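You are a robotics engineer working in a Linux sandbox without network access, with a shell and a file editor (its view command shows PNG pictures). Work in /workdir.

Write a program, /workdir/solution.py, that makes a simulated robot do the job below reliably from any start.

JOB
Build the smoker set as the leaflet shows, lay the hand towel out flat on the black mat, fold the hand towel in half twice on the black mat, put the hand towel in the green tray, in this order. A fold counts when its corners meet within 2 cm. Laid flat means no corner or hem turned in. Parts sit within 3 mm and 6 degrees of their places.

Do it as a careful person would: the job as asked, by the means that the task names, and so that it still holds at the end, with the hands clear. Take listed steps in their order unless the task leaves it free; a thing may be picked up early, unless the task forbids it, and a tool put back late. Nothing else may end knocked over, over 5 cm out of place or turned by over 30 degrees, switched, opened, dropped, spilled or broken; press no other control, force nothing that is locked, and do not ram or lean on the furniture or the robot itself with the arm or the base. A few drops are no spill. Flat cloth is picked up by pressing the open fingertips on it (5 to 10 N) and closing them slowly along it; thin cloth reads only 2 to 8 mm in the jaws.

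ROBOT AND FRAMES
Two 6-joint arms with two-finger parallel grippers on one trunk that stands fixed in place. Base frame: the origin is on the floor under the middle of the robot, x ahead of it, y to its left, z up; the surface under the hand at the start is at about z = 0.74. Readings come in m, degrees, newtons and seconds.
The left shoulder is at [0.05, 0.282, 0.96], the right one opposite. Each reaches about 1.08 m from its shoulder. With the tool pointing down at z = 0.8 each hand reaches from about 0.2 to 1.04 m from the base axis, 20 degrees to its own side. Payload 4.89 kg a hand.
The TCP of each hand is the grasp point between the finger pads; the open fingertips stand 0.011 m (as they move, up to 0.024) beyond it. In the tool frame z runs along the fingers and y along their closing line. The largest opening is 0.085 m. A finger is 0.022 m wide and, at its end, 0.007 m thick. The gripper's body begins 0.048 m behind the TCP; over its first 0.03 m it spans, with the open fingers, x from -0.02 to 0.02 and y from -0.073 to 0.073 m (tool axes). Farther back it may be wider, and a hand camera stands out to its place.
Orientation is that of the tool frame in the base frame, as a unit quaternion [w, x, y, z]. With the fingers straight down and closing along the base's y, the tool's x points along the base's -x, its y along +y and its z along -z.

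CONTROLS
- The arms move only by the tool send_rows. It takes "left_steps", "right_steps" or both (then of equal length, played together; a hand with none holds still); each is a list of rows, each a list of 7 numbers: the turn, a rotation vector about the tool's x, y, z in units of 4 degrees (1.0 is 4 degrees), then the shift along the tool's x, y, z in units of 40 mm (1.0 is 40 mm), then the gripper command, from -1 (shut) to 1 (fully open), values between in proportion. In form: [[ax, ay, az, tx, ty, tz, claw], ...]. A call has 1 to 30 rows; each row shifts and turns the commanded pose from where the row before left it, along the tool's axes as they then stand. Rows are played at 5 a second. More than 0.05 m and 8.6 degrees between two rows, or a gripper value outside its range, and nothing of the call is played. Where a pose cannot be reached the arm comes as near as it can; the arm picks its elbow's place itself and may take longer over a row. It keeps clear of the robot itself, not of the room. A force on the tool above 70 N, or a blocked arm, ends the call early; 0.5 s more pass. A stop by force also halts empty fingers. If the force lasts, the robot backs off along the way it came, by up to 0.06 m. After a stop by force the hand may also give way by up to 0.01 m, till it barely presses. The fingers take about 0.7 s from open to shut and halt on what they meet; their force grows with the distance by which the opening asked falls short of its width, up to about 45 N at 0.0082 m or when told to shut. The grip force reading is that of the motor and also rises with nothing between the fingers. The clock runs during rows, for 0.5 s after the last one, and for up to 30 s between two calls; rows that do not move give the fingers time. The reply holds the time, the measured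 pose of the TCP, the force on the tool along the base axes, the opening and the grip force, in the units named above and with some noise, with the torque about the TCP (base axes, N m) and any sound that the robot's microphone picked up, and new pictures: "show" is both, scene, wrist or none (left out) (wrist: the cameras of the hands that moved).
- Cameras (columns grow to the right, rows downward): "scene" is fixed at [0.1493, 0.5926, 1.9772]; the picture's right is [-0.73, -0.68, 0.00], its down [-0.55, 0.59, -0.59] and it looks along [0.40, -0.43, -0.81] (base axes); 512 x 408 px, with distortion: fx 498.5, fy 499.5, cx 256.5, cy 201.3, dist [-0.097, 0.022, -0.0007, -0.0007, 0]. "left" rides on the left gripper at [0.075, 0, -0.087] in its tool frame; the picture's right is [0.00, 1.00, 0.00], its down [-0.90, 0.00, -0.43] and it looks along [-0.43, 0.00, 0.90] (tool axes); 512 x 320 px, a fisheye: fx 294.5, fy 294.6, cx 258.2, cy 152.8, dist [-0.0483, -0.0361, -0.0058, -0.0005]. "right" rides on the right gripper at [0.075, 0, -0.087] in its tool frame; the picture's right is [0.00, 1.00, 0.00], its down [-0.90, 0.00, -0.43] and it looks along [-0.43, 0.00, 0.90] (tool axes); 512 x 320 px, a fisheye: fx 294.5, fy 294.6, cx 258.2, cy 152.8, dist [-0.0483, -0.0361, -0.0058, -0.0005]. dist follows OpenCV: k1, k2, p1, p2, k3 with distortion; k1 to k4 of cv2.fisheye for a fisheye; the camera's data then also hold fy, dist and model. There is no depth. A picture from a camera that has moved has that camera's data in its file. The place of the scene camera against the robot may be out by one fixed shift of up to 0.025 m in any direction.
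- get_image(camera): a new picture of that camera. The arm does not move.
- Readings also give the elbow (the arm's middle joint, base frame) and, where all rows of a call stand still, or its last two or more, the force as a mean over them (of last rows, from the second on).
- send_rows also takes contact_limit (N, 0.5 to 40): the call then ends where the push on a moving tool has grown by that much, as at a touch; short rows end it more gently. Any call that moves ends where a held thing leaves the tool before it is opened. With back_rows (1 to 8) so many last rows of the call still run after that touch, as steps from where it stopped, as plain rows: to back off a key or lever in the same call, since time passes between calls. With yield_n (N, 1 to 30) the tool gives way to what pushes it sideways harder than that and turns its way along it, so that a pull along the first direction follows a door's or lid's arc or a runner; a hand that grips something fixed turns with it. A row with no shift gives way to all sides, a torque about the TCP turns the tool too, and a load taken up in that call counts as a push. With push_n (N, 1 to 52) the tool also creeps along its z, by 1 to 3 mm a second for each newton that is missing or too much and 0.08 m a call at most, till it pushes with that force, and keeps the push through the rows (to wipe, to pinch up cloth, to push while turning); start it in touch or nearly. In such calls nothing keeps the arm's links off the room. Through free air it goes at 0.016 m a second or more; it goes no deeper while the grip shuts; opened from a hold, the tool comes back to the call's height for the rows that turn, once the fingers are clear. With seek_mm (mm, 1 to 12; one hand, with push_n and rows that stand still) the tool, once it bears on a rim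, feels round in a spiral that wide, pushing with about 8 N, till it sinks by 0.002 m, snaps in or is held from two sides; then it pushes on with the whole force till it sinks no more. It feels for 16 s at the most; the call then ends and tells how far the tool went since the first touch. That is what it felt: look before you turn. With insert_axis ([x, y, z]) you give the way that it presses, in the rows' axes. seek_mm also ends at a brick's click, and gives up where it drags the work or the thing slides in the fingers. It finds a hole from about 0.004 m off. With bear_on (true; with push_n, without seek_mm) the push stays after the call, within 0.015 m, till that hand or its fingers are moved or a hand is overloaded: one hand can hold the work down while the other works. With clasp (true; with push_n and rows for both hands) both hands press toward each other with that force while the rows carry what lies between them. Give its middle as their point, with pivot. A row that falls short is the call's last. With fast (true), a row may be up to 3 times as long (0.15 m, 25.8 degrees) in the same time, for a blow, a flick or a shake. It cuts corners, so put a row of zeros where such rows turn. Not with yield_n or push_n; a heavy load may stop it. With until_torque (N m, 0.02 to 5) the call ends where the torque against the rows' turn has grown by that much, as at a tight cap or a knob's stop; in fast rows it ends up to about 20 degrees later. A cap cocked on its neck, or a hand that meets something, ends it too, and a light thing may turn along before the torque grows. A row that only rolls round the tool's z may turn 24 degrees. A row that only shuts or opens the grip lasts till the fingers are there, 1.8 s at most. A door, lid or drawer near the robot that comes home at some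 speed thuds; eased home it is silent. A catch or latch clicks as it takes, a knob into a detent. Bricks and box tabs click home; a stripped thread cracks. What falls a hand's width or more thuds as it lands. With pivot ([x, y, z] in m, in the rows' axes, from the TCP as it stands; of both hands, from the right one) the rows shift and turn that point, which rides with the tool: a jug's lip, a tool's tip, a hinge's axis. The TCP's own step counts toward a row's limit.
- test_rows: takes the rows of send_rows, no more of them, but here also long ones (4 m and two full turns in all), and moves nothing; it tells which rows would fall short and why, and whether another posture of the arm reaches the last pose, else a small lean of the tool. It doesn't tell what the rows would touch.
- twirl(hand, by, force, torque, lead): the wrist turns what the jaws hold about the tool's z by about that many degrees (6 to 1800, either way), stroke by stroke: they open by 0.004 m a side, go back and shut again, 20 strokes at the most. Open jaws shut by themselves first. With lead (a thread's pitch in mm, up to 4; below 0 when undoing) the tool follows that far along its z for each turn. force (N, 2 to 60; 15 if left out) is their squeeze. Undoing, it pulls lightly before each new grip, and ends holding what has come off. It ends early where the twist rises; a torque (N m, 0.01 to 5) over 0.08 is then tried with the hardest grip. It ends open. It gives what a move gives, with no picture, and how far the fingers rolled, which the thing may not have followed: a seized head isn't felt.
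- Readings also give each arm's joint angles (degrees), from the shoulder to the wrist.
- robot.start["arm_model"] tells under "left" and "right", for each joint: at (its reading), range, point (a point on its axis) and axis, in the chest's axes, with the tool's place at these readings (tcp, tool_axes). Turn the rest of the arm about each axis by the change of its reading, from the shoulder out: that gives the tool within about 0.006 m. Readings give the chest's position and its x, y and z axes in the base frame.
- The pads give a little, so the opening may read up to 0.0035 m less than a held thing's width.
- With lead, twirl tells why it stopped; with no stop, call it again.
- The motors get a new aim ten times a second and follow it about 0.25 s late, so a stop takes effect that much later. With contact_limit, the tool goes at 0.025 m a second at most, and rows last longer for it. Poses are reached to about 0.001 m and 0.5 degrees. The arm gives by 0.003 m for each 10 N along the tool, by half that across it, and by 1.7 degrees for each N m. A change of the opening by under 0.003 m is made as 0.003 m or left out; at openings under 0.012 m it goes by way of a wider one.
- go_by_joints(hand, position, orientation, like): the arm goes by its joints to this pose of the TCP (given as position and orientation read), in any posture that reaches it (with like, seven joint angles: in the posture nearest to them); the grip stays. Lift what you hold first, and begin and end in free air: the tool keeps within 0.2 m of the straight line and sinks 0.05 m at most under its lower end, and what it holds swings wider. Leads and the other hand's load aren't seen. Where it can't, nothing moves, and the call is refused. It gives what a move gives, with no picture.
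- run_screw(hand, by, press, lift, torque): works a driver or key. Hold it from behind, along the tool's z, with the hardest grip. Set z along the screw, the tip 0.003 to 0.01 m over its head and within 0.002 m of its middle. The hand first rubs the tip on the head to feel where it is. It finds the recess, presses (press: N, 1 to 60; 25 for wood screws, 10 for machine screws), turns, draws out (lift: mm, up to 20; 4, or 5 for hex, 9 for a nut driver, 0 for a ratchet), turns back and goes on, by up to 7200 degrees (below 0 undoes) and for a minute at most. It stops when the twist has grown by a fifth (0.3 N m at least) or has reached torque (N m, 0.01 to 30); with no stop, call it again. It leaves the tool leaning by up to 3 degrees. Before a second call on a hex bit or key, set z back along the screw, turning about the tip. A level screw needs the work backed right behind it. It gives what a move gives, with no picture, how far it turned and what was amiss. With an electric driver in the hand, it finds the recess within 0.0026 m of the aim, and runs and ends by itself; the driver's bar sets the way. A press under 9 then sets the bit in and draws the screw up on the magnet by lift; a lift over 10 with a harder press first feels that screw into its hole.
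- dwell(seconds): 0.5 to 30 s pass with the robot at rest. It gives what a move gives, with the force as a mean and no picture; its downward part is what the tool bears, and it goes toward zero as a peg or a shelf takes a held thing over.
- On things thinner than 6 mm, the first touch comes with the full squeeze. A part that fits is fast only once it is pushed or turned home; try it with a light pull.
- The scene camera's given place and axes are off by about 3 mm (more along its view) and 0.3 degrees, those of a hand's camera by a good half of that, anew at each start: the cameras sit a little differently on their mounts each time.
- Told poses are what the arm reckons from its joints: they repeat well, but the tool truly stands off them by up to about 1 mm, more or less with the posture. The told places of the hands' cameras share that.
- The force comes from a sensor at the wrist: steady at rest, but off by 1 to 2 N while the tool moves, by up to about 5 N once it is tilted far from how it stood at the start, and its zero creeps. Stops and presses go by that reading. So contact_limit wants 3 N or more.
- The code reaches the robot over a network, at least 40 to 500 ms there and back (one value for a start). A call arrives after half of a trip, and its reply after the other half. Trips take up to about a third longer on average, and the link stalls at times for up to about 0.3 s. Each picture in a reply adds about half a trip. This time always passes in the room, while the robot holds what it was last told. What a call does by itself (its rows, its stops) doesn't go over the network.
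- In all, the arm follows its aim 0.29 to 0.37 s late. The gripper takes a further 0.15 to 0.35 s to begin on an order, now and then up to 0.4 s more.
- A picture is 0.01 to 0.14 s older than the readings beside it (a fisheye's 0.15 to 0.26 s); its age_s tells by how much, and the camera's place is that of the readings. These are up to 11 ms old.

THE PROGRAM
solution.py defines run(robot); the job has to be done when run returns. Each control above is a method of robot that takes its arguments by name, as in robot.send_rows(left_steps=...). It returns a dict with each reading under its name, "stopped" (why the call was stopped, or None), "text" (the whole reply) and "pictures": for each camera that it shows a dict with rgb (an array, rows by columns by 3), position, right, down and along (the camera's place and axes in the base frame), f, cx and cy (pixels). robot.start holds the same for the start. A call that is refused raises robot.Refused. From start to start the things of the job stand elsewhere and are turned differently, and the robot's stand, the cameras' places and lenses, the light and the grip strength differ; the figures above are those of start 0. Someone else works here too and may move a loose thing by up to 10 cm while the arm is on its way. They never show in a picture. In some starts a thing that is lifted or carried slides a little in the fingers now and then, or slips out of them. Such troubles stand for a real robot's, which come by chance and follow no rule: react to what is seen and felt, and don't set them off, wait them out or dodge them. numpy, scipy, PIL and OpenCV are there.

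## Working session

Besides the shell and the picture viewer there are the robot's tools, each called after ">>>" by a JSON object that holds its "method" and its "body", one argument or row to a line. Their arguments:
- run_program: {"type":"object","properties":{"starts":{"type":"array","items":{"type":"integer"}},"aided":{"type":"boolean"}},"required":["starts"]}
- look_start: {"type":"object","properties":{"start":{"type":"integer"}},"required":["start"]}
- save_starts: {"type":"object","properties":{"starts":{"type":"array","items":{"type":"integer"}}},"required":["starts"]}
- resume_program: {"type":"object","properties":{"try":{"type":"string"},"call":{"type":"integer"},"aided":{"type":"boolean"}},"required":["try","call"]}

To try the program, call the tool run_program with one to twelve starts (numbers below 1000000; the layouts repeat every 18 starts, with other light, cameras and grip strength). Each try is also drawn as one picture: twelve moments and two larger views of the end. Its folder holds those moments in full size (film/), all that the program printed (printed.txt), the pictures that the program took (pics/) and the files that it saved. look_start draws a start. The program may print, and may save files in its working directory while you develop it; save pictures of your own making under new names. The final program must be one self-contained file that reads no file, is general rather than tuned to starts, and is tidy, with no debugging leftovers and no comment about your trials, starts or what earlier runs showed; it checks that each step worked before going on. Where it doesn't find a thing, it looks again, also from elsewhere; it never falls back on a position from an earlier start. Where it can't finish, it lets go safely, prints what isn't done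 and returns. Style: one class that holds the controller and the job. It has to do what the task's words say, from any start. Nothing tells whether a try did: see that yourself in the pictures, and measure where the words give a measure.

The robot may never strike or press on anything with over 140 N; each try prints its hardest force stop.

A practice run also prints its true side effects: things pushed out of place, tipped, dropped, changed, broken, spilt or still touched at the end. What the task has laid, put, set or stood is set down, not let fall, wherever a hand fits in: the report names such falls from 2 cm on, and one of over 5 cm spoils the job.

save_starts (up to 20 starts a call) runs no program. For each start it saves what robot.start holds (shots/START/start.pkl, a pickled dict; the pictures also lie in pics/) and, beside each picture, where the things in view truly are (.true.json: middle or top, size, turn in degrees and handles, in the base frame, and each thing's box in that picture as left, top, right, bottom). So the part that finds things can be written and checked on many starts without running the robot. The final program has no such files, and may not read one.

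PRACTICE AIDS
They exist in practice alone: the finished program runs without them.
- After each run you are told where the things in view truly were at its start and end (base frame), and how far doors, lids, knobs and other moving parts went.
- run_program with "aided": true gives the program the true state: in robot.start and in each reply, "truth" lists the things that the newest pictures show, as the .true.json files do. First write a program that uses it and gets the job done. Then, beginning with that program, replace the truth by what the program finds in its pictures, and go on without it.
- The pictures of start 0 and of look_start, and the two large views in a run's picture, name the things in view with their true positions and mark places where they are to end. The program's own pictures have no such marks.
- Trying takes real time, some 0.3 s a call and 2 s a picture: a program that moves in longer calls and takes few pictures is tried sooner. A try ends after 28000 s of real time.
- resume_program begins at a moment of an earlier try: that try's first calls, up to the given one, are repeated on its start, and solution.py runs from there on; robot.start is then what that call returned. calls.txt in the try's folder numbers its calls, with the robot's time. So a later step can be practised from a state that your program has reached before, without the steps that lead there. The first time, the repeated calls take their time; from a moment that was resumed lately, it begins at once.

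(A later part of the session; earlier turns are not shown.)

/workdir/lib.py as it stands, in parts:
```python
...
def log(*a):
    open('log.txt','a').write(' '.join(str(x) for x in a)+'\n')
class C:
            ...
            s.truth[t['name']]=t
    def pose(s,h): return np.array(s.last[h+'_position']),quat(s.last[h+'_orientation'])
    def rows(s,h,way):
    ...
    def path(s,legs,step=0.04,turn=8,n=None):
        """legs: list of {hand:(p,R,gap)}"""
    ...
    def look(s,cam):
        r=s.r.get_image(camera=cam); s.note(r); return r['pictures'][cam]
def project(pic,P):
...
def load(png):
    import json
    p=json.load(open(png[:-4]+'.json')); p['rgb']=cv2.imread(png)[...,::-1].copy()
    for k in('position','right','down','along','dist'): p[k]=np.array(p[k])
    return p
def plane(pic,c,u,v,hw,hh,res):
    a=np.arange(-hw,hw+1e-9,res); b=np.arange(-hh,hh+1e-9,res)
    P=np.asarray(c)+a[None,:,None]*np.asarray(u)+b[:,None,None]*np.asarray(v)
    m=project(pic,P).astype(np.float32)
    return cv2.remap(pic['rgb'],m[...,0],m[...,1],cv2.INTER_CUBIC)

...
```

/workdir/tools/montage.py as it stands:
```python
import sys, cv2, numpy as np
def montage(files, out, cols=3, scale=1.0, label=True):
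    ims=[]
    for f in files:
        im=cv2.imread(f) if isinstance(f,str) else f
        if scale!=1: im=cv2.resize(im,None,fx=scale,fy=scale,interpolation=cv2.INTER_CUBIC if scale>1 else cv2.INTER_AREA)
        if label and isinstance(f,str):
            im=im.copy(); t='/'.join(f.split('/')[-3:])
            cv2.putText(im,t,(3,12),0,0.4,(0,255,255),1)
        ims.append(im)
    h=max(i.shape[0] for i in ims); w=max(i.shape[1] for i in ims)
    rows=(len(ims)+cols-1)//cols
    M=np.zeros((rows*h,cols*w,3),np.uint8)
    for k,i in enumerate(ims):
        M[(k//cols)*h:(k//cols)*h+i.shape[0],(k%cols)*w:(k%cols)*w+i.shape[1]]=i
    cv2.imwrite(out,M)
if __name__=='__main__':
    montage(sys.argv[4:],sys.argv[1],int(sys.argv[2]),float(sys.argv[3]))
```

View /workdir/view/a.png

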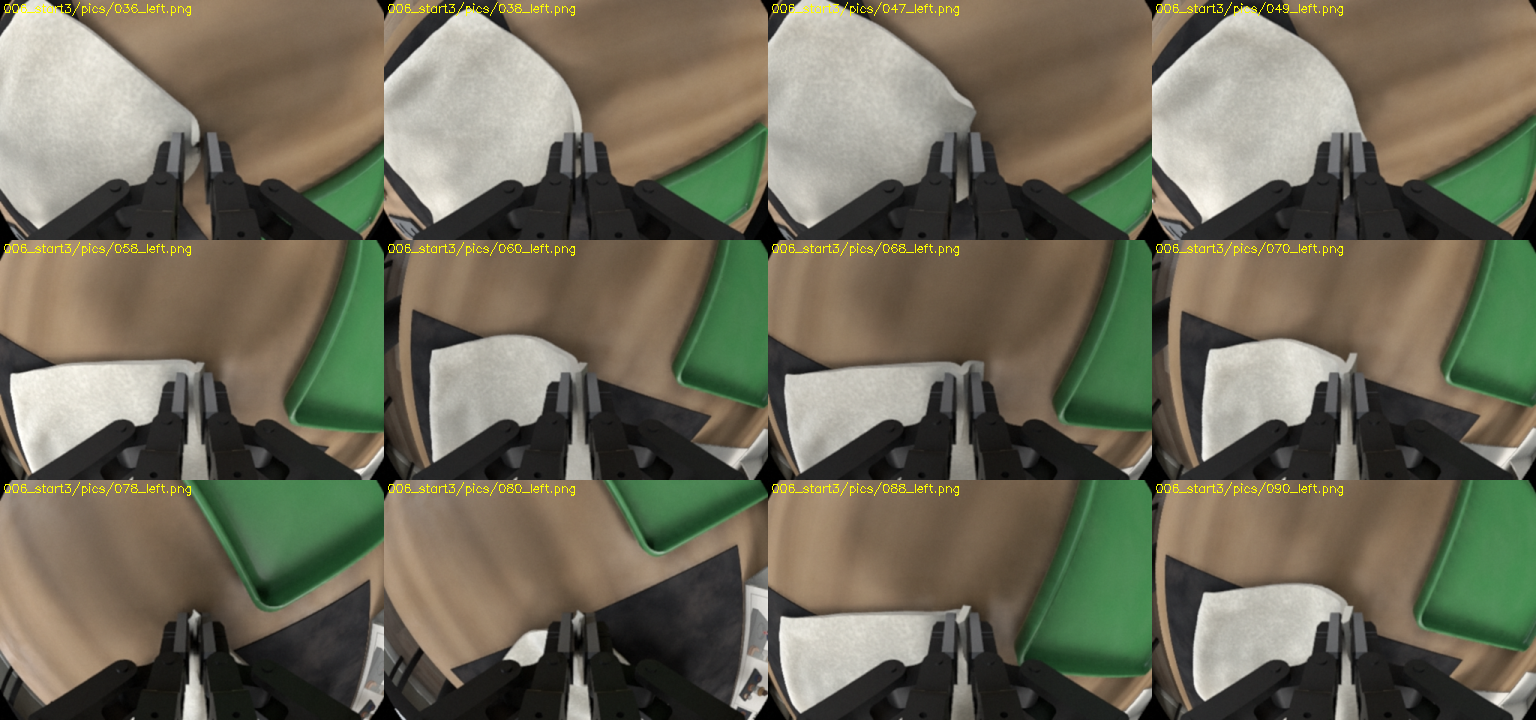

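```bash
cd /workdir
python3 - <<'E'
from lib import *
import json
for s in range(18):
    T={t['name']:t for c in('scene','left','right') for t in json.load(open(f'shots/{s}/pics/000_{c}.true.json'))['things']}
    m=np.array(T['black mat']['top']); out=[]
    for cam in('left','right','scene'):
        pic=load(f'shots/{s}/pics/000_{cam}.png')
        def col(c,hw,hh):
            im=plane(pic,c,[1,0,0],[0,1,0],hw,hh,0.003).reshape(-1,3).astype(float); im=im[im.sum(1)>0]
            return np.median(im,0) if len(im)>20 else np.full(3,np.nan)
        w=col(m+[0.0,0.195 if cam!='right' else -0.42,0],0.1,0.01 if cam!='right' else 0.1); k=col(m,0.1,0.12); t=col(T['hand towel']['centre'],0.05,0.05)
        f=lambda c:'%3.0f %5.2f %5.2f'%(c[1],np.log(c[0]/c[2]),np.log(c[1]**2/c[0]/c[2]))
        out.append('W '+f(w)+' M '+f(k)+(' T '+f(t) if cam!='right' else ''))
    print('%2d'%s,' | '.join(out[:2]))
E
```

```text
 0 W 110  0.47  0.02 M  48 -0.02 -0.06 T 135  0.12  0.04 | W  98  0.50 -0.07 M  48  0.18 -0.13
 1 W 122  0.47  0.05 M  47  0.04 -0.04 T 138  0.17  0.07 | W  99  0.45 -0.02 M  38  0.08 -0.08
 2 W 139  0.48  0.12 M  58  0.02 -0.02 T 206  0.11  0.07 | W 152  0.48  0.04 M  55  0.12 -0.05
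 3 W 137  0.43  0.07 M  56 -0.02 -0.05 T 198  0.10  0.04 | W 148  0.33  0.01 M  60 -0.02 -0.05
 4 W 144  0.47  0.02 M  56  0.00 -0.07 T 199  0.12  0.01 | W 121  0.43  0.01 M  49  0.00 -0.08
 5 W 171  0.47  0.08 M  75  0.03 -0.03 T 186  0.14  0.07 | W 108  0.49  0.06 M  61  0.10 -0.03
 6 W 104  0.59  0.04 M  47  0.16 -0.08 T 134  0.22  0.04 | W  96  0.51 -0.02 M  42  0.14 -0.09
 7 W 102  0.70  0.02 M  47  0.28 -0.10 T 150  0.36  0.04 | W 119  0.53 -0.02 M  49  0.19 -0.11
 8 W 115  0.63  0.00 M  47  0.20 -0.11 T 151  0.28 -0.01 | W 123  0.42  0.02 M  48  0.06 -0.02
 9 W 171  0.43  0.07 M  63  0.03  0.00 T 191  0.19  0.08 | W 120  0.42  0.03 M  55 -0.04  0.00
10 W 123  0.61  0.10 M  47  0.17  0.01 T 163  0.27  0.07 | W 149  0.49  0.09 M  59  0.12  0.02
11 W 135  0.45  0.04 M  56 -0.03 -0.10 T 179  0.11  0.01 | W 122  0.38 -0.06 M  53 -0.04 -0.07
12 W 143  0.57  0.13 M  56  0.12 -0.01 T 194  0.26  0.07 | W 149  0.52  0.07 M  56  0.12 -0.01
13 W 140  0.50  0.08 M  56  0.05 -0.05 T 172  0.17  0.05 | W 131  0.43  0.01 M  54  0.04 -0.11
14 W 149  0.44  0.06 M  57 -0.02 -0.05 T 195  0.12  0.04 | W 145  0.35  0.03 M  64 -0.05 -0.05
15 W 215  0.12  0.03 M  62  0.00 -0.06 T 222  0.11  0.03 | W 140  0.37 -0.04 M  61  0.06 -0.06
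16 W 161  0.44  0.06 M  62  0.00 -0.06 T 210  0.08  0.04 | W 163  0.40  0.03 M  67  0.04 -0.07
17 W 144  0.52  0.12 M  53  0.09 -0.02 T 214  0.15  0.07 | W 146  0.44  0.08 M  63  0.10  0.00
```

```bash
mkdir -p /workdir/src; cd /workdir
cat > build.sh <<'E'
#!/bin/bash
cd /workdir; cat src/*.py > main.py
E
chmod +x build.sh
cat > src/00_head.py <<'E'
"""Builds the smoker set, then spreads the hand towel, folds it twice and puts it in the tray."""
import itertools

import cv2
import numpy as np
from scipy import ndimage
from scipy.optimize import least_squares
from scipy.spatial.transform import Rotation

HANDS = ("left", "right")
SIDE = {"left": 1, "right": -1}
UP = np.array([0.0, 0.0, 1.0])
FINGERS_DOWN = np.diag([-1.0, 1.0, -1.0])
CAMERA_AT = np.array([0.075, 0.0, -0.087])
CAMERA_ALONG = np.array([-0.43, 0.0, 0.903])
OPEN = 0.085
TABLE = 0.74

MAT = np.array([0.336, 0.356])
MAT_THICKNESS = 0.002
TRAY = np.array([0.195, 0.195])
TRAY_HEIGHT = 0.02
TOWEL = np.array([0.256, 0.276])


def unit(vector):
    return np.asarray(vector, float) / (np.linalg.norm(vector, axis=-1, keepdims=True) + 1e-12)


def heading(degrees):
    return np.array([np.cos(np.radians(degrees)), np.sin(np.radians(degrees))])


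def bearing(vector):
    return np.degrees(np.arctan2(vector[1], vector[0]))


def wrap(degrees, period=360.0):
    return (degrees + period / 2) % period - period / 2


def at(xy, z):
    """Points with the given plan positions and height."""
    xy = np.asarray(xy, float)[..., :2]
    return np.concatenate([xy, np.broadcast_to(np.asarray(z, float)[..., None], xy.shape[:-1] + (1,))], -1)


def turn(axis, degrees):
    return Rotation.from_rotvec(unit(axis) * np.radians(degrees)).as_matrix()


def axes(yaw):
    """Rows: the plan directions ahead and to the left of a frame turned by yaw."""
    return np.array([heading(yaw), heading(yaw + 90)])


def downward(yaw=0.0, lean=0.0, toward=0.0):
    """Tool axes with the fingers down, turned by yaw, their tips leaning toward a bearing."""
    return turn(at(heading(toward - 90), 0), lean) @ turn(UP, yaw) @ FINGERS_DOWN


def tip_length(gap):
    """How far the fingertips stand beyond the TCP at an opening."""
    return np.sqrt(0.0575 ** 2 - (gap / 2 - 0.0055) ** 2) - 0.033


def project(picture, points):
    offset = np.asarray(points, float) - picture["position"]
    x, y, z = (offset @ np.asarray(picture[name]) for name in ("right", "down", "along"))
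    k = picture["dist"]
    radius = np.hypot(x, y) + 1e-12
    angle = np.minimum(np.arctan2(radius, z), 1.25)
    if picture["model"] == "fisheye":
        a2 = angle ** 2
        scale = angle * (1 + a2 * (k[0] + a2 * (k[1] + a2 * (k[2] + a2 * k[3])))) / radius
    else:
        slope = np.tan(np.minimum(angle, 0.95))
        scale = slope * (1 + slope ** 2 * (k[0] + slope ** 2 * (k[1] + slope ** 2 * k[4]))) / radius
    return np.stack([picture["f"] * x * scale + picture["cx"], picture["fy"] * y * scale + picture["cy"]], -1)


def sample(image, pixels):
    """Image values at pixel positions of any shape; zero outside the image."""
    flat = np.asarray(pixels, np.float32).reshape(-1, 2)
    count = len(flat)
    table = np.zeros((-(-count // 1024) * 1024, 2), np.float32)
    table[:count] = flat
    values = cv2.remap(image, table.reshape(-1, 1024, 2), None, cv2.INTER_LINEAR)
    return values.reshape((-1,) + image.shape[2:])[:count].reshape(pixels.shape[:-1] + image.shape[2:])


def plan_grid(centre, half, pitch, yaw=0.0):
    """Plan positions of a raster round a centre; its rows run ahead, its columns to the left."""
    ahead, left = (np.arange(-round(h / pitch), round(h / pitch) + 1) * pitch for h in np.broadcast_to(half, 2))
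    return np.asarray(centre)[:2] + np.stack(np.meshgrid(ahead, left, indexing="ij"), -1) @ axes(yaw)


def within(points, centre, yaw, size, margin=0.0):
    """Whether plan points lie in a rectangle."""
    local = (np.asarray(points)[..., :2] - centre) @ axes(yaw).T
    return np.all(np.abs(local) <= np.asarray(size) / 2 + margin, -1)


def disc(radius):
    size = 2 * int(round(radius)) + 1
    return cv2.getStructuringElement(cv2.MORPH_ELLIPSE, (size, size))


def rectangle_edges(size, z, count=14, part=0.9):
    """Points and tangents along the sides of a rectangle."""
    points, tangents = [], []
    for axis, sign in itertools.product((0, 1), (-1, 1)):
        side = np.zeros((count, 3))
        side[:, axis] = sign * size[axis] / 2
        side[:, 1 - axis] = np.linspace(-part, part, count) * size[1 - axis] / 2
        side[:, 2] = z
        points.append(side)
        tangents.append(np.tile(np.eye(3)[1 - axis], (count, 1)))
    return np.concatenate(points), np.concatenate(tangents)


def circle_edges(radius, z, centre=(0.0, 0.0), count=36):
    """Points and tangents round a level circle."""
    radial = heading(np.arange(count) * 360 / count).T
    return at(radial * radius + centre, z), at(radial[:, ::-1] * [-1, 1], 0)


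def hand_points(gap):
    """Points on the outside of a hand and its camera, in the tool frame."""
    tip = tip_length(gap)
    rings = [(tip, 0.011, gap / 2), (tip, 0.011, gap / 2 + 0.007), (tip - 0.015, 0.011, gap / 2 + 0.009),
             (tip - 0.03, 0.012, gap / 2 + 0.018), (tip - 0.045, 0.016, gap / 2 + 0.031),
             (-0.05, 0.02, gap / 2 + 0.032), (-0.08, 0.02, 0.073), (-0.08, 0.038, 0.03),
             (-0.14, 0.04, 0.04), (-0.2, 0.05, 0.05), (-0.26, 0.06, 0.06)]
    points = [(sx * x, sy * y, z) for z, x, y in rings for sx in (-1, 0, 1) for sy in (-1, 1)]
    return np.concatenate([points, CAMERA_AT + list(itertools.product((-0.022, 0.022), repeat=3))])


class Job:
    """Controls the two arms and does the whole job."""

    def __init__(self, robot):
        self.robot = robot
        self.state = robot.start
        self.gap = {hand: OPEN for hand in HANDS}
        self.mount = {hand: np.zeros(6) for hand in HANDS}
        self.wood_tint = {}
        self.table = TABLE
        self.mat = self.mat_yaw = None
        self.tray = None
        self.board = None
        self.parts = {}
        self.stands = None

E
cat > src/10_motion.py <<'E'
    # ------------------------------------------------------------------ moving

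    def pose(self, hand):
        w, x, y, z = self.state[hand + "_orientation"]
        return np.array(self.state[hand + "_position"]), Rotation.from_quat([x, y, z, w]).as_matrix()

    def opening(self, hand):
        return self.state[hand + "_finger_gap"]

    def waypoints(self, legs, step):
        """One (position, axes, gap) a row for each hand that the legs name."""
        now = {hand: (*self.pose(hand), self.gap[hand]) for hand in HANDS if any(hand in leg for leg in legs)}
        ways = {hand: [] for hand in now}
        for leg in legs:
            goal, spin, count = {}, {}, leg.get("rows", 1)
            for hand, old in now.items():
                asked = (*leg.get(hand, ()), None, None, None)
                goal[hand] = tuple(o if a is None else a for o, a in zip(old, asked))
                spin[hand] = Rotation.from_matrix(old[1].T @ goal[hand][1]).as_rotvec()
                count = max(count, np.linalg.norm(goal[hand][0] - old[0]) / leg.get("step", step),
                            np.degrees(np.linalg.norm(spin[hand])) / 8)
            count = int(np.ceil(count - 1e-6))
            for hand, old in now.items():
                for part in np.arange(1, count + 1) / count:
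                    ways[hand].append((old[0] + (goal[hand][0] - old[0]) * part,
                                       old[1] @ Rotation.from_rotvec(spin[hand] * part).as_matrix(),
                                       old[2] + (goal[hand][2] - old[2]) * part))
            now = goal
        return ways

    @staticmethod
    def rows(start, way):
        rows = []
        for (position, frame, *_), (ahead, turned, gap) in zip([start] + way, way):
            spin = np.degrees(Rotation.from_matrix(frame.T @ turned).as_rotvec()) / 4
            shift = frame.T @ (ahead - position) / 0.04
            rows.append([float(v) for v in (*spin, *shift, np.clip(2 * gap / OPEN - 1, -1, 1))])
        return rows

    def move(self, *legs, step=0.04, **options):
        """Plays legs, each {hand: (position, axes, gap)} with None for 'as it is'. True if nothing stopped it."""
        ways = self.waypoints(legs, step)
        rows = {hand: self.rows(self.pose(hand), way) for hand, way in ways.items()}
        count = len(next(iter(ways.values())))
        for first in range(0, count, 30):
            steps = {hand + "_steps": rows[hand][first:first + 30] for hand in ways}
            self.state = self.robot.send_rows(**steps, **options)
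            for hand, way in ways.items():
                self.gap[hand] = way[:first + 30][-1][2]
            if self.state["stopped"]:
                return False
        return True

    @staticmethod
    def shoulder(hand):
        return np.array([0.06, 0.42 * SIDE[hand], 0.96])

    def reaches(self, hand, position, frame):
        """Whether the arm gets to a pose with some bend left in its elbow."""
        wrist = position - 0.242 * frame[:, 2] - self.shoulder(hand)
        swing = bearing(wrist) + SIDE[hand] * np.degrees(np.arcsin(min(1, 0.133 / np.hypot(*wrist[:2]))))
        across = at(heading(swing + 90), 0)
        wrist = wrist - 0.1 * unit(np.cross(frame[:, 2], across))
        return np.linalg.norm(wrist - across * (wrist @ across)) < 0.8

    def within_reach(self, hand, point, frame, beyond=0.0):
        """The pose with a point so far along the fingers, leaned outward as little as the arm's reach needs."""
        outward = at(heading(bearing(point - self.shoulder(hand)) - 90), 0)
        for lean in range(0, 62, 2):
            leaned = turn(outward, lean) @ frame
            position = point - beyond * leaned[:, 2]
            if self.reaches(hand, position, leaned):
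                break
        return position, leaned

    def travel(self, goals, height=0.24, **options):
        """Takes hands to {hand: (position, axes, gap)} by way of a safe height over the table."""
        level = self.table + height
        rise, cross = {}, {}
        for hand, (position, frame, *gap) in goals.items():
            start, held = self.pose(hand)
            rise[hand] = self.within_reach(hand, at(start, max(start[2], level)), held)
            cross[hand] = (*self.within_reach(hand, at(position, max(position[2], level)), frame), *gap)
        halfway = {}
        for hand, (position, frame, *_) in cross.items():
            yaws = [self.yaw_of(hand, f) for f in (rise[hand][1], frame)]
            if abs(yaws[1] - yaws[0]) > 120:
                halfway[hand] = self.within_reach(hand, (rise[hand][0] + position) / 2, downward(np.mean(yaws)))
        legs = [leg for leg in (rise, halfway, cross) if leg]
        if all(self.pose(hand)[0][2] > level - 0.005 for hand in goals):
            legs.pop(0)
        return self.move(*legs, goals, {"rows": 1}, **options)

    def yaw_of(self, hand, frame):
        """The turn of a downward tool about the vertical, counted within the wrist's range."""
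        upright = Rotation.align_vectors([-UP], [frame[:, 2]])[0].as_matrix() @ frame
        middle = -20 * SIDE[hand]
        return wrap(bearing(-upright[:, 0]) - middle) + middle

    def rest_pose(self, hand):
        side = SIDE[hand]
        return np.array([0.5, side * max(0.45, side * self.mat[1] + 0.35), self.table + 0.32]), downward(), OPEN

E
cat > src/20_vision.py <<'E'
    # ------------------------------------------------------------------ seeing

    def develop(self, camera, raw):
        """Adds to a picture what the finders need: colours, gradients and the pixels clear of the fingers."""
        picture = {**raw, **{k: np.array(raw[k], float) for k in ("position", "right", "down", "along")}}
        picture["camera"] = camera
        colour = cv2.GaussianBlur(np.asarray(raw["rgb"]).astype(np.float32), (0, 0), 0.7)
        clear = np.zeros(colour.shape[:2], np.uint8)
        clear[3:-3, 3:-3] = 1
        if camera in HANDS:
            position, frame = picture["tool"] = self.pose(camera)
            picture = self.remounted(picture, self.mount[camera])
            points = hand_points(self.opening(camera))[:36]
            for side in (-1, 1):
                finger = points[points[:, 1] * side > 0]
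                inner = finger * [1, 0, 1] + [0, side * self.opening(camera) / 2, 0]
                inner[:, 1] -= side * np.clip(-inner[:, 2] - 0.02, 0, None)
                pixels = project(picture, position + np.concatenate([finger, inner]) @ frame.T)
                cv2.fillConvexPoly(clear, cv2.convexHull(pixels.astype(np.int32)), 0)
            clear = cv2.erode(clear, disc(5))
            clear[:, 3:-3][3:8] = clear[8, 3:-3]
        picture["colour"] = colour
        picture["clear"] = clear.astype(np.float32)
        level = np.log(colour + 12)
        picture["slopes"] = [cv2.Sobel(level, cv2.CV_32F, dx, 1 - dx, scale=1 / 8) for dx in (1, 0)]
        return picture

    @staticmethod
    def remounted(picture, mount):
        """A hand's picture with its camera shifted and turned by a correction given in the tool frame."""
        frame = picture["tool"][1]
        spin = Rotation.from_rotvec(frame @ mount[3:]).as_matrix()
        moved = {name: spin @ picture[name] for name in ("right", "down", "along")}
        return {**picture, **moved, "position": picture["position"] + frame @ mount[:3]}

    def snap(self, camera):
        return self.develop(camera, self.robot.get_image(camera=camera)["pictures"][camera])

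    def view_pose(self, hand, target, distance, yaw=0.0):
        """A pose from which the hand's camera has a point in the middle of its free view."""
        sight = turn([0, 1, 0], 9) @ CAMERA_ALONG
        outward = at(heading(bearing(target - self.shoulder(hand)) - 90), 0)
        for lean in range(0, 62, 2):
            frame = turn(outward, lean) @ downward(yaw)
            position = target - frame @ (sight * distance + CAMERA_AT)
            if self.reaches(hand, position, frame):
                break
        return position, frame, OPEN

    def look(self, views, height=0.24):
        """Takes hands to their viewing poses and returns their pictures."""
        self.travel(views, height)
        return [self.snap(hand) for hand in views]

    @staticmethod
    def rectify(picture, grid, z):
        """The colours of a level raster as a picture shows them, and where it shows them."""
        pixels = project(picture, at(grid, z))
        return sample(picture["colour"], pixels), sample(picture["clear"], pixels) > 0.99

    @staticmethod
    def tints(colour):
        """Brightness, red against blue, and green against both, as logarithms."""
        red, green, blue = np.moveaxis(np.log(colour + 4), -1, 0)
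        return green, red - blue, 2 * green - red - blue

    @staticmethod
    def edge_strength(picture, points, tangents):
        """For model edges, how well an edge of the picture runs along each, and whether it is in view."""
        pixels = project(picture, points)
        along = unit(project(picture, points + 0.001 * tangents) - pixels)
        dx, dy = (sample(slope, pixels) for slope in picture["slopes"])
        across = np.linalg.norm(dx * along[..., 1:] - dy * along[..., :1], axis=-1)
        astray = np.linalg.norm(dx * along[..., :1] + dy * along[..., 1:], axis=-1)
        seen = sample(picture["clear"], pixels) > 0.99
        return (across - astray) / (across + astray + 0.08) * seen, seen

    def outline_score(self, pictures, outline, poses):
        """How well a level outline fits the pictures at each (x, y, yaw)."""
        poses = np.asarray(poses, float)
        spin = np.zeros(poses.shape[:-1] + (3, 3))
        spin[..., 0, :2] = np.moveaxis(heading(poses[..., 2]), 0, -1)
        spin[..., 1, :2] = np.moveaxis(heading(poses[..., 2] + 90), 0, -1)
        spin[..., 2, 2] = 1
        points = outline[0] @ spin + at(poses, 0)[..., None, :]
        results = [self.edge_strength(picture, points, outline[1] @ spin) for picture in pictures]
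        seen = sum(r[1].sum(-1) for r in results)
        return sum(r[0].sum(-1) for r in results) / np.maximum(seen, 0.6 * len(outline[0]))

    @staticmethod
    def climb(score, start, steps, rounds, span=3):
        """Maximises a score on ever finer rasters round a start. Returns the place and its score."""
        best = np.array(start, float)
        offsets = np.array(list(itertools.product(*[range(-span, span + 1) if s else [0] for s in steps])))
        for count in range(rounds):
            tried = best + offsets * np.asarray(steps) / 2 ** count
            values = score(tried)
            best = tried[np.argmax(values)]
        return best, values.max()

    def on_mat(self, ahead, left):
        return self.mat + np.array([ahead, left]) @ axes(self.mat_yaw)

    def find_mat(self, pictures):
        """Finds the dark mat on the lighter table. Returns its (x, y, yaw), or None."""
        grid = plan_grid([0.75, 0.1], (0.55, 1.1), 0.01)
        darkness, weight = np.zeros((2,) + grid.shape[:2], np.float32)
        for picture in pictures:
            colour, seen = self.rectify(picture, grid, self.table)
            light = self.tints(colour)[0]
            if seen.sum() > 200:
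                trust = 1.0 if picture["camera"] in HANDS else 0.4
                darkness += trust * seen * np.clip((np.percentile(light[seen], 75) - light - 0.5) * 4, -1, 1)
                weight += trust * seen
        darkness /= np.maximum(weight, 1)
        patch = plan_grid([0, 0], 0.3, 0.01)
        found = []
        for yaw in range(-40, 41, 5):
            inside = within(patch, 0, yaw, MAT, -0.005)
            border = within(patch, 0, yaw, MAT, 0.03) & ~within(patch, 0, yaw, MAT, 0.005)
            kernel = (inside / inside.sum() - border / border.sum()).astype(np.float32)
            match = cv2.filter2D(darkness, -1, kernel, borderType=cv2.BORDER_CONSTANT)
            found.append((match.max(), *grid[np.unravel_index(match.argmax(), match.shape)], yaw))
        match, *pose = max(found)
        if match < 0.7:
            return None
        close = [picture for picture in pictures if picture["camera"] in HANDS]
        outline = rectangle_edges(MAT, self.table + MAT_THICKNESS)
        return self.climb(lambda poses: self.outline_score(close, outline, poses), pose, (0.003, 0.003, 1), 3, 5)[0]

    def find_tray(self, pictures):
        """Finds the green tray. Returns its (x, y, yaw), or None."""
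        grid = plan_grid(self.mat, (0.5, 0.8), 0.005)
        green, weight = np.zeros((2,) + grid.shape[:2], np.float32)
        for picture in pictures:
            colour, seen = self.rectify(picture, grid, self.table + TRAY_HEIGHT / 2)
            green += seen * np.where(self.tints(colour)[2] > 0.55, 1, -1)
            weight += seen
        green /= np.maximum(weight, 1)
        patch = plan_grid([0, 0], 0.17, 0.005)
        found = []
        for yaw in range(-45, 45, 5):
            inside = within(patch, 0, yaw, TRAY)
            border = within(patch, 0, yaw, TRAY, 0.02) & ~inside
            rim = inside & ~within(patch, 0, yaw, TRAY, -0.015)
            kernel = (0.5 * inside / inside.sum() + 0.5 * rim / rim.sum() - border / border.sum()).astype(np.float32)
            match = cv2.filter2D(green, -1, kernel, borderType=cv2.BORDER_CONSTANT)
            found.append((match.max(), *grid[np.unravel_index(match.argmax(), match.shape)], yaw))
        match, *pose = max(found)
        if match < 0.6:
            return None
        outline = rectangle_edges(TRAY - 0.002, self.table + TRAY_HEIGHT, part=0.8)
        return self.climb(lambda poses: self.outline_score(pictures, outline, poses), pose, (0.002, 0.002, 1), 2)[0]

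    def surfaces(self, picture, grid, z):
        """Sorts a level raster into pale things (cloth, card) and bare wood. Returns both and what is in view."""
        colour, seen = self.rectify(picture, grid, z)
        light, warmth, green = self.tints(colour)
        all_light, all_warmth, all_green = self.tints(picture["colour"][::3, ::3])
        bright = np.percentile(all_light, 97)
        woody = (all_light > bright - 0.9) & (np.abs(all_green) < 0.25) & (picture["clear"][::3, ::3] > 0)
        known = self.wood_tint.get(picture["camera"])
        woody &= all_warmth > (0.3 if known is None else known - 0.2)
        tint = np.median(all_warmth[woody]) if woody.mean() > 0.04 or known is None else known
        self.wood_tint.setdefault(picture["camera"], tint)
        lit = seen & (light > bright - 0.85) & (np.abs(green) < 0.3)
        over_mat = within(grid, self.mat, self.mat_yaw, MAT, -0.006)
        pale = lit & (warmth > tint - 0.6) & ((warmth < tint - 0.17) | over_mat)
        return pale, lit & ~pale & (np.abs(warmth - tint) < 0.17), seen

E
./build.sh; cat > tools/off.py <<'E'
import sys,json,pickle,glob,types
sys.path.insert(0,'/workdir'); sys.path.insert(0,'/workdir/tools')
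import numpy as np, cv2
from montage import montage
import main; from main import *
def truth(s):
    return {t['name']:t for c in('scene','left','right') for t in json.load(open(f'/workdir/shots/{s%18}/pics/000_{c}.true.json'))['things']}
def job(s):
    r=types.SimpleNamespace(start=pickle.load(open(f'/workdir/shots/{s%18}/start.pkl','rb')))
    return Job(r)
def pic(j,png,gap=0.085):
    """develop a saved picture; the tool pose is reckoned back from the camera's"""
    p=json.load(open(png[:-4]+'.json')); p['rgb']=cv2.imread(png)[...,::-1].copy(); cam=png.split('_')[-1][:-4]
    if cam!='scene':
        C=np.array([p['right'],p['down'],p['along']]).T; T=np.array([[0,1,0],[-0.9031,0,-0.4295],[-0.4295,0,0.9031]]).T
        R=Rotation.from_matrix(C@T.T); x,y,z,w=R.as_quat()
        j.state=dict(j.state); j.state[cam+'_orientation']=[w,x,y,z]; j.state[cam+'_position']=np.array(p['position'])-R.as_matrix()@CAMERA_AT; j.state[cam+'_finger_gap']=gap
    return j.develop(cam,p)
def bgr(c): return np.clip(c,0,255).astype(np.uint8)[...,::-1].copy()
E
python3 - <<'E'
import sys; sys.path.insert(0,'tools')
from off import *
import time
ims=[]
for s in range(18):
    j=job(s); T=truth(s); P=[j.develop(c,p) for c,p in j.state['pictures'].items()]
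    t=time.time(); m=j.find_mat(P); 
    j.mat,j.mat_yaw=m[:2],m[2]
    tr=j.find_tray([p for p in P if p['camera']=='left'])
    print(s,np.round((m[:2]-T['black mat']['top'][:2])*1000,1),round(m[2],2),None if tr is None else (np.round((tr[:2]-T['tray']['top'][:2])*1000,1),round(wrap(tr[2]-T['tray']['yaw'],90),1)),round(time.time()-t,2))
    p=[p for p in P if p['camera']=='left'][0]
    g=plan_grid(j.mat+[0,0.2],(0.25,0.32),0.002)
    pale,wood,seen=j.surfaces(p,g,0.745); im=bgr(j.rectify(p,g,0.745)[0]); im[~seen]//=3
    im[wood]=im[wood]//2+np.array([100,0,0],np.uint8); im[pale]=im[pale]//2+np.array([0,0,120],np.uint8)
    ims.append(im[::-1,::-1])
montage(ims,'view/a.png',6)
E
```

```text
0 [-2.  -1.2] 0.0 (array([-6. , -2.2]), np.float64(1.0)) 0.18
1 [1.7 0.5] -0.5 (array([-1.3, -1.5]), np.float64(0.0)) 0.16
2 [-2.5 -2.7] -0.25 None 0.15
3 [-4. -2.] -0.25 (array([-12.,  -8.]), np.float64(-0.5)) 0.15
4 [-3.3 -1.2] 0.0 (array([-8.3, -0.2]), np.float64(0.0)) 0.16
5 [-2.5  2. ] 0.0 (array([1.5, 3. ]), np.float64(-0.5)) 0.15
6 [ 0.5 -1. ] 0.5 (array([-0.5, -1. ]), np.float64(0.5)) 0.16
7 [ 3.  -2.5] 0.25 (array([ 1. , -7.5]), np.float64(0.0)) 0.16
8 [0.5 1.8] 0.0 (array([-1.5,  2.8]), np.float64(-0.5)) 0.16
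9 [ 0.5 -2.5] -0.25 (array([ 5.5, -2.5]), np.float64(-0.5)) 0.15
10 [-1.  -2.5] 0.0 (array([-2. , 13.5]), np.float64(1.0)) 0.16
11 [-4.8  0.3] 0.0 None 0.15
12 [-3.2 -2.5] 0.0 (array([-11.2,  -9.5]), np.float64(-0.5)) 0.16
13 [-2.5 -1.7] 0.25 None 0.16
14 [-4.  -3.5] 0.0 None 0.16
15 [-2.5 -1.7] -0.25 (array([-2.5, -3.7]), np.float64(0.0)) 0.17
16 [-2.7 -2.7] 0.0 None 0.16
17 [-2.  -2.7] 0.0 (array([-7. , -4.8]), np.float64(0.0)) 0.17
```

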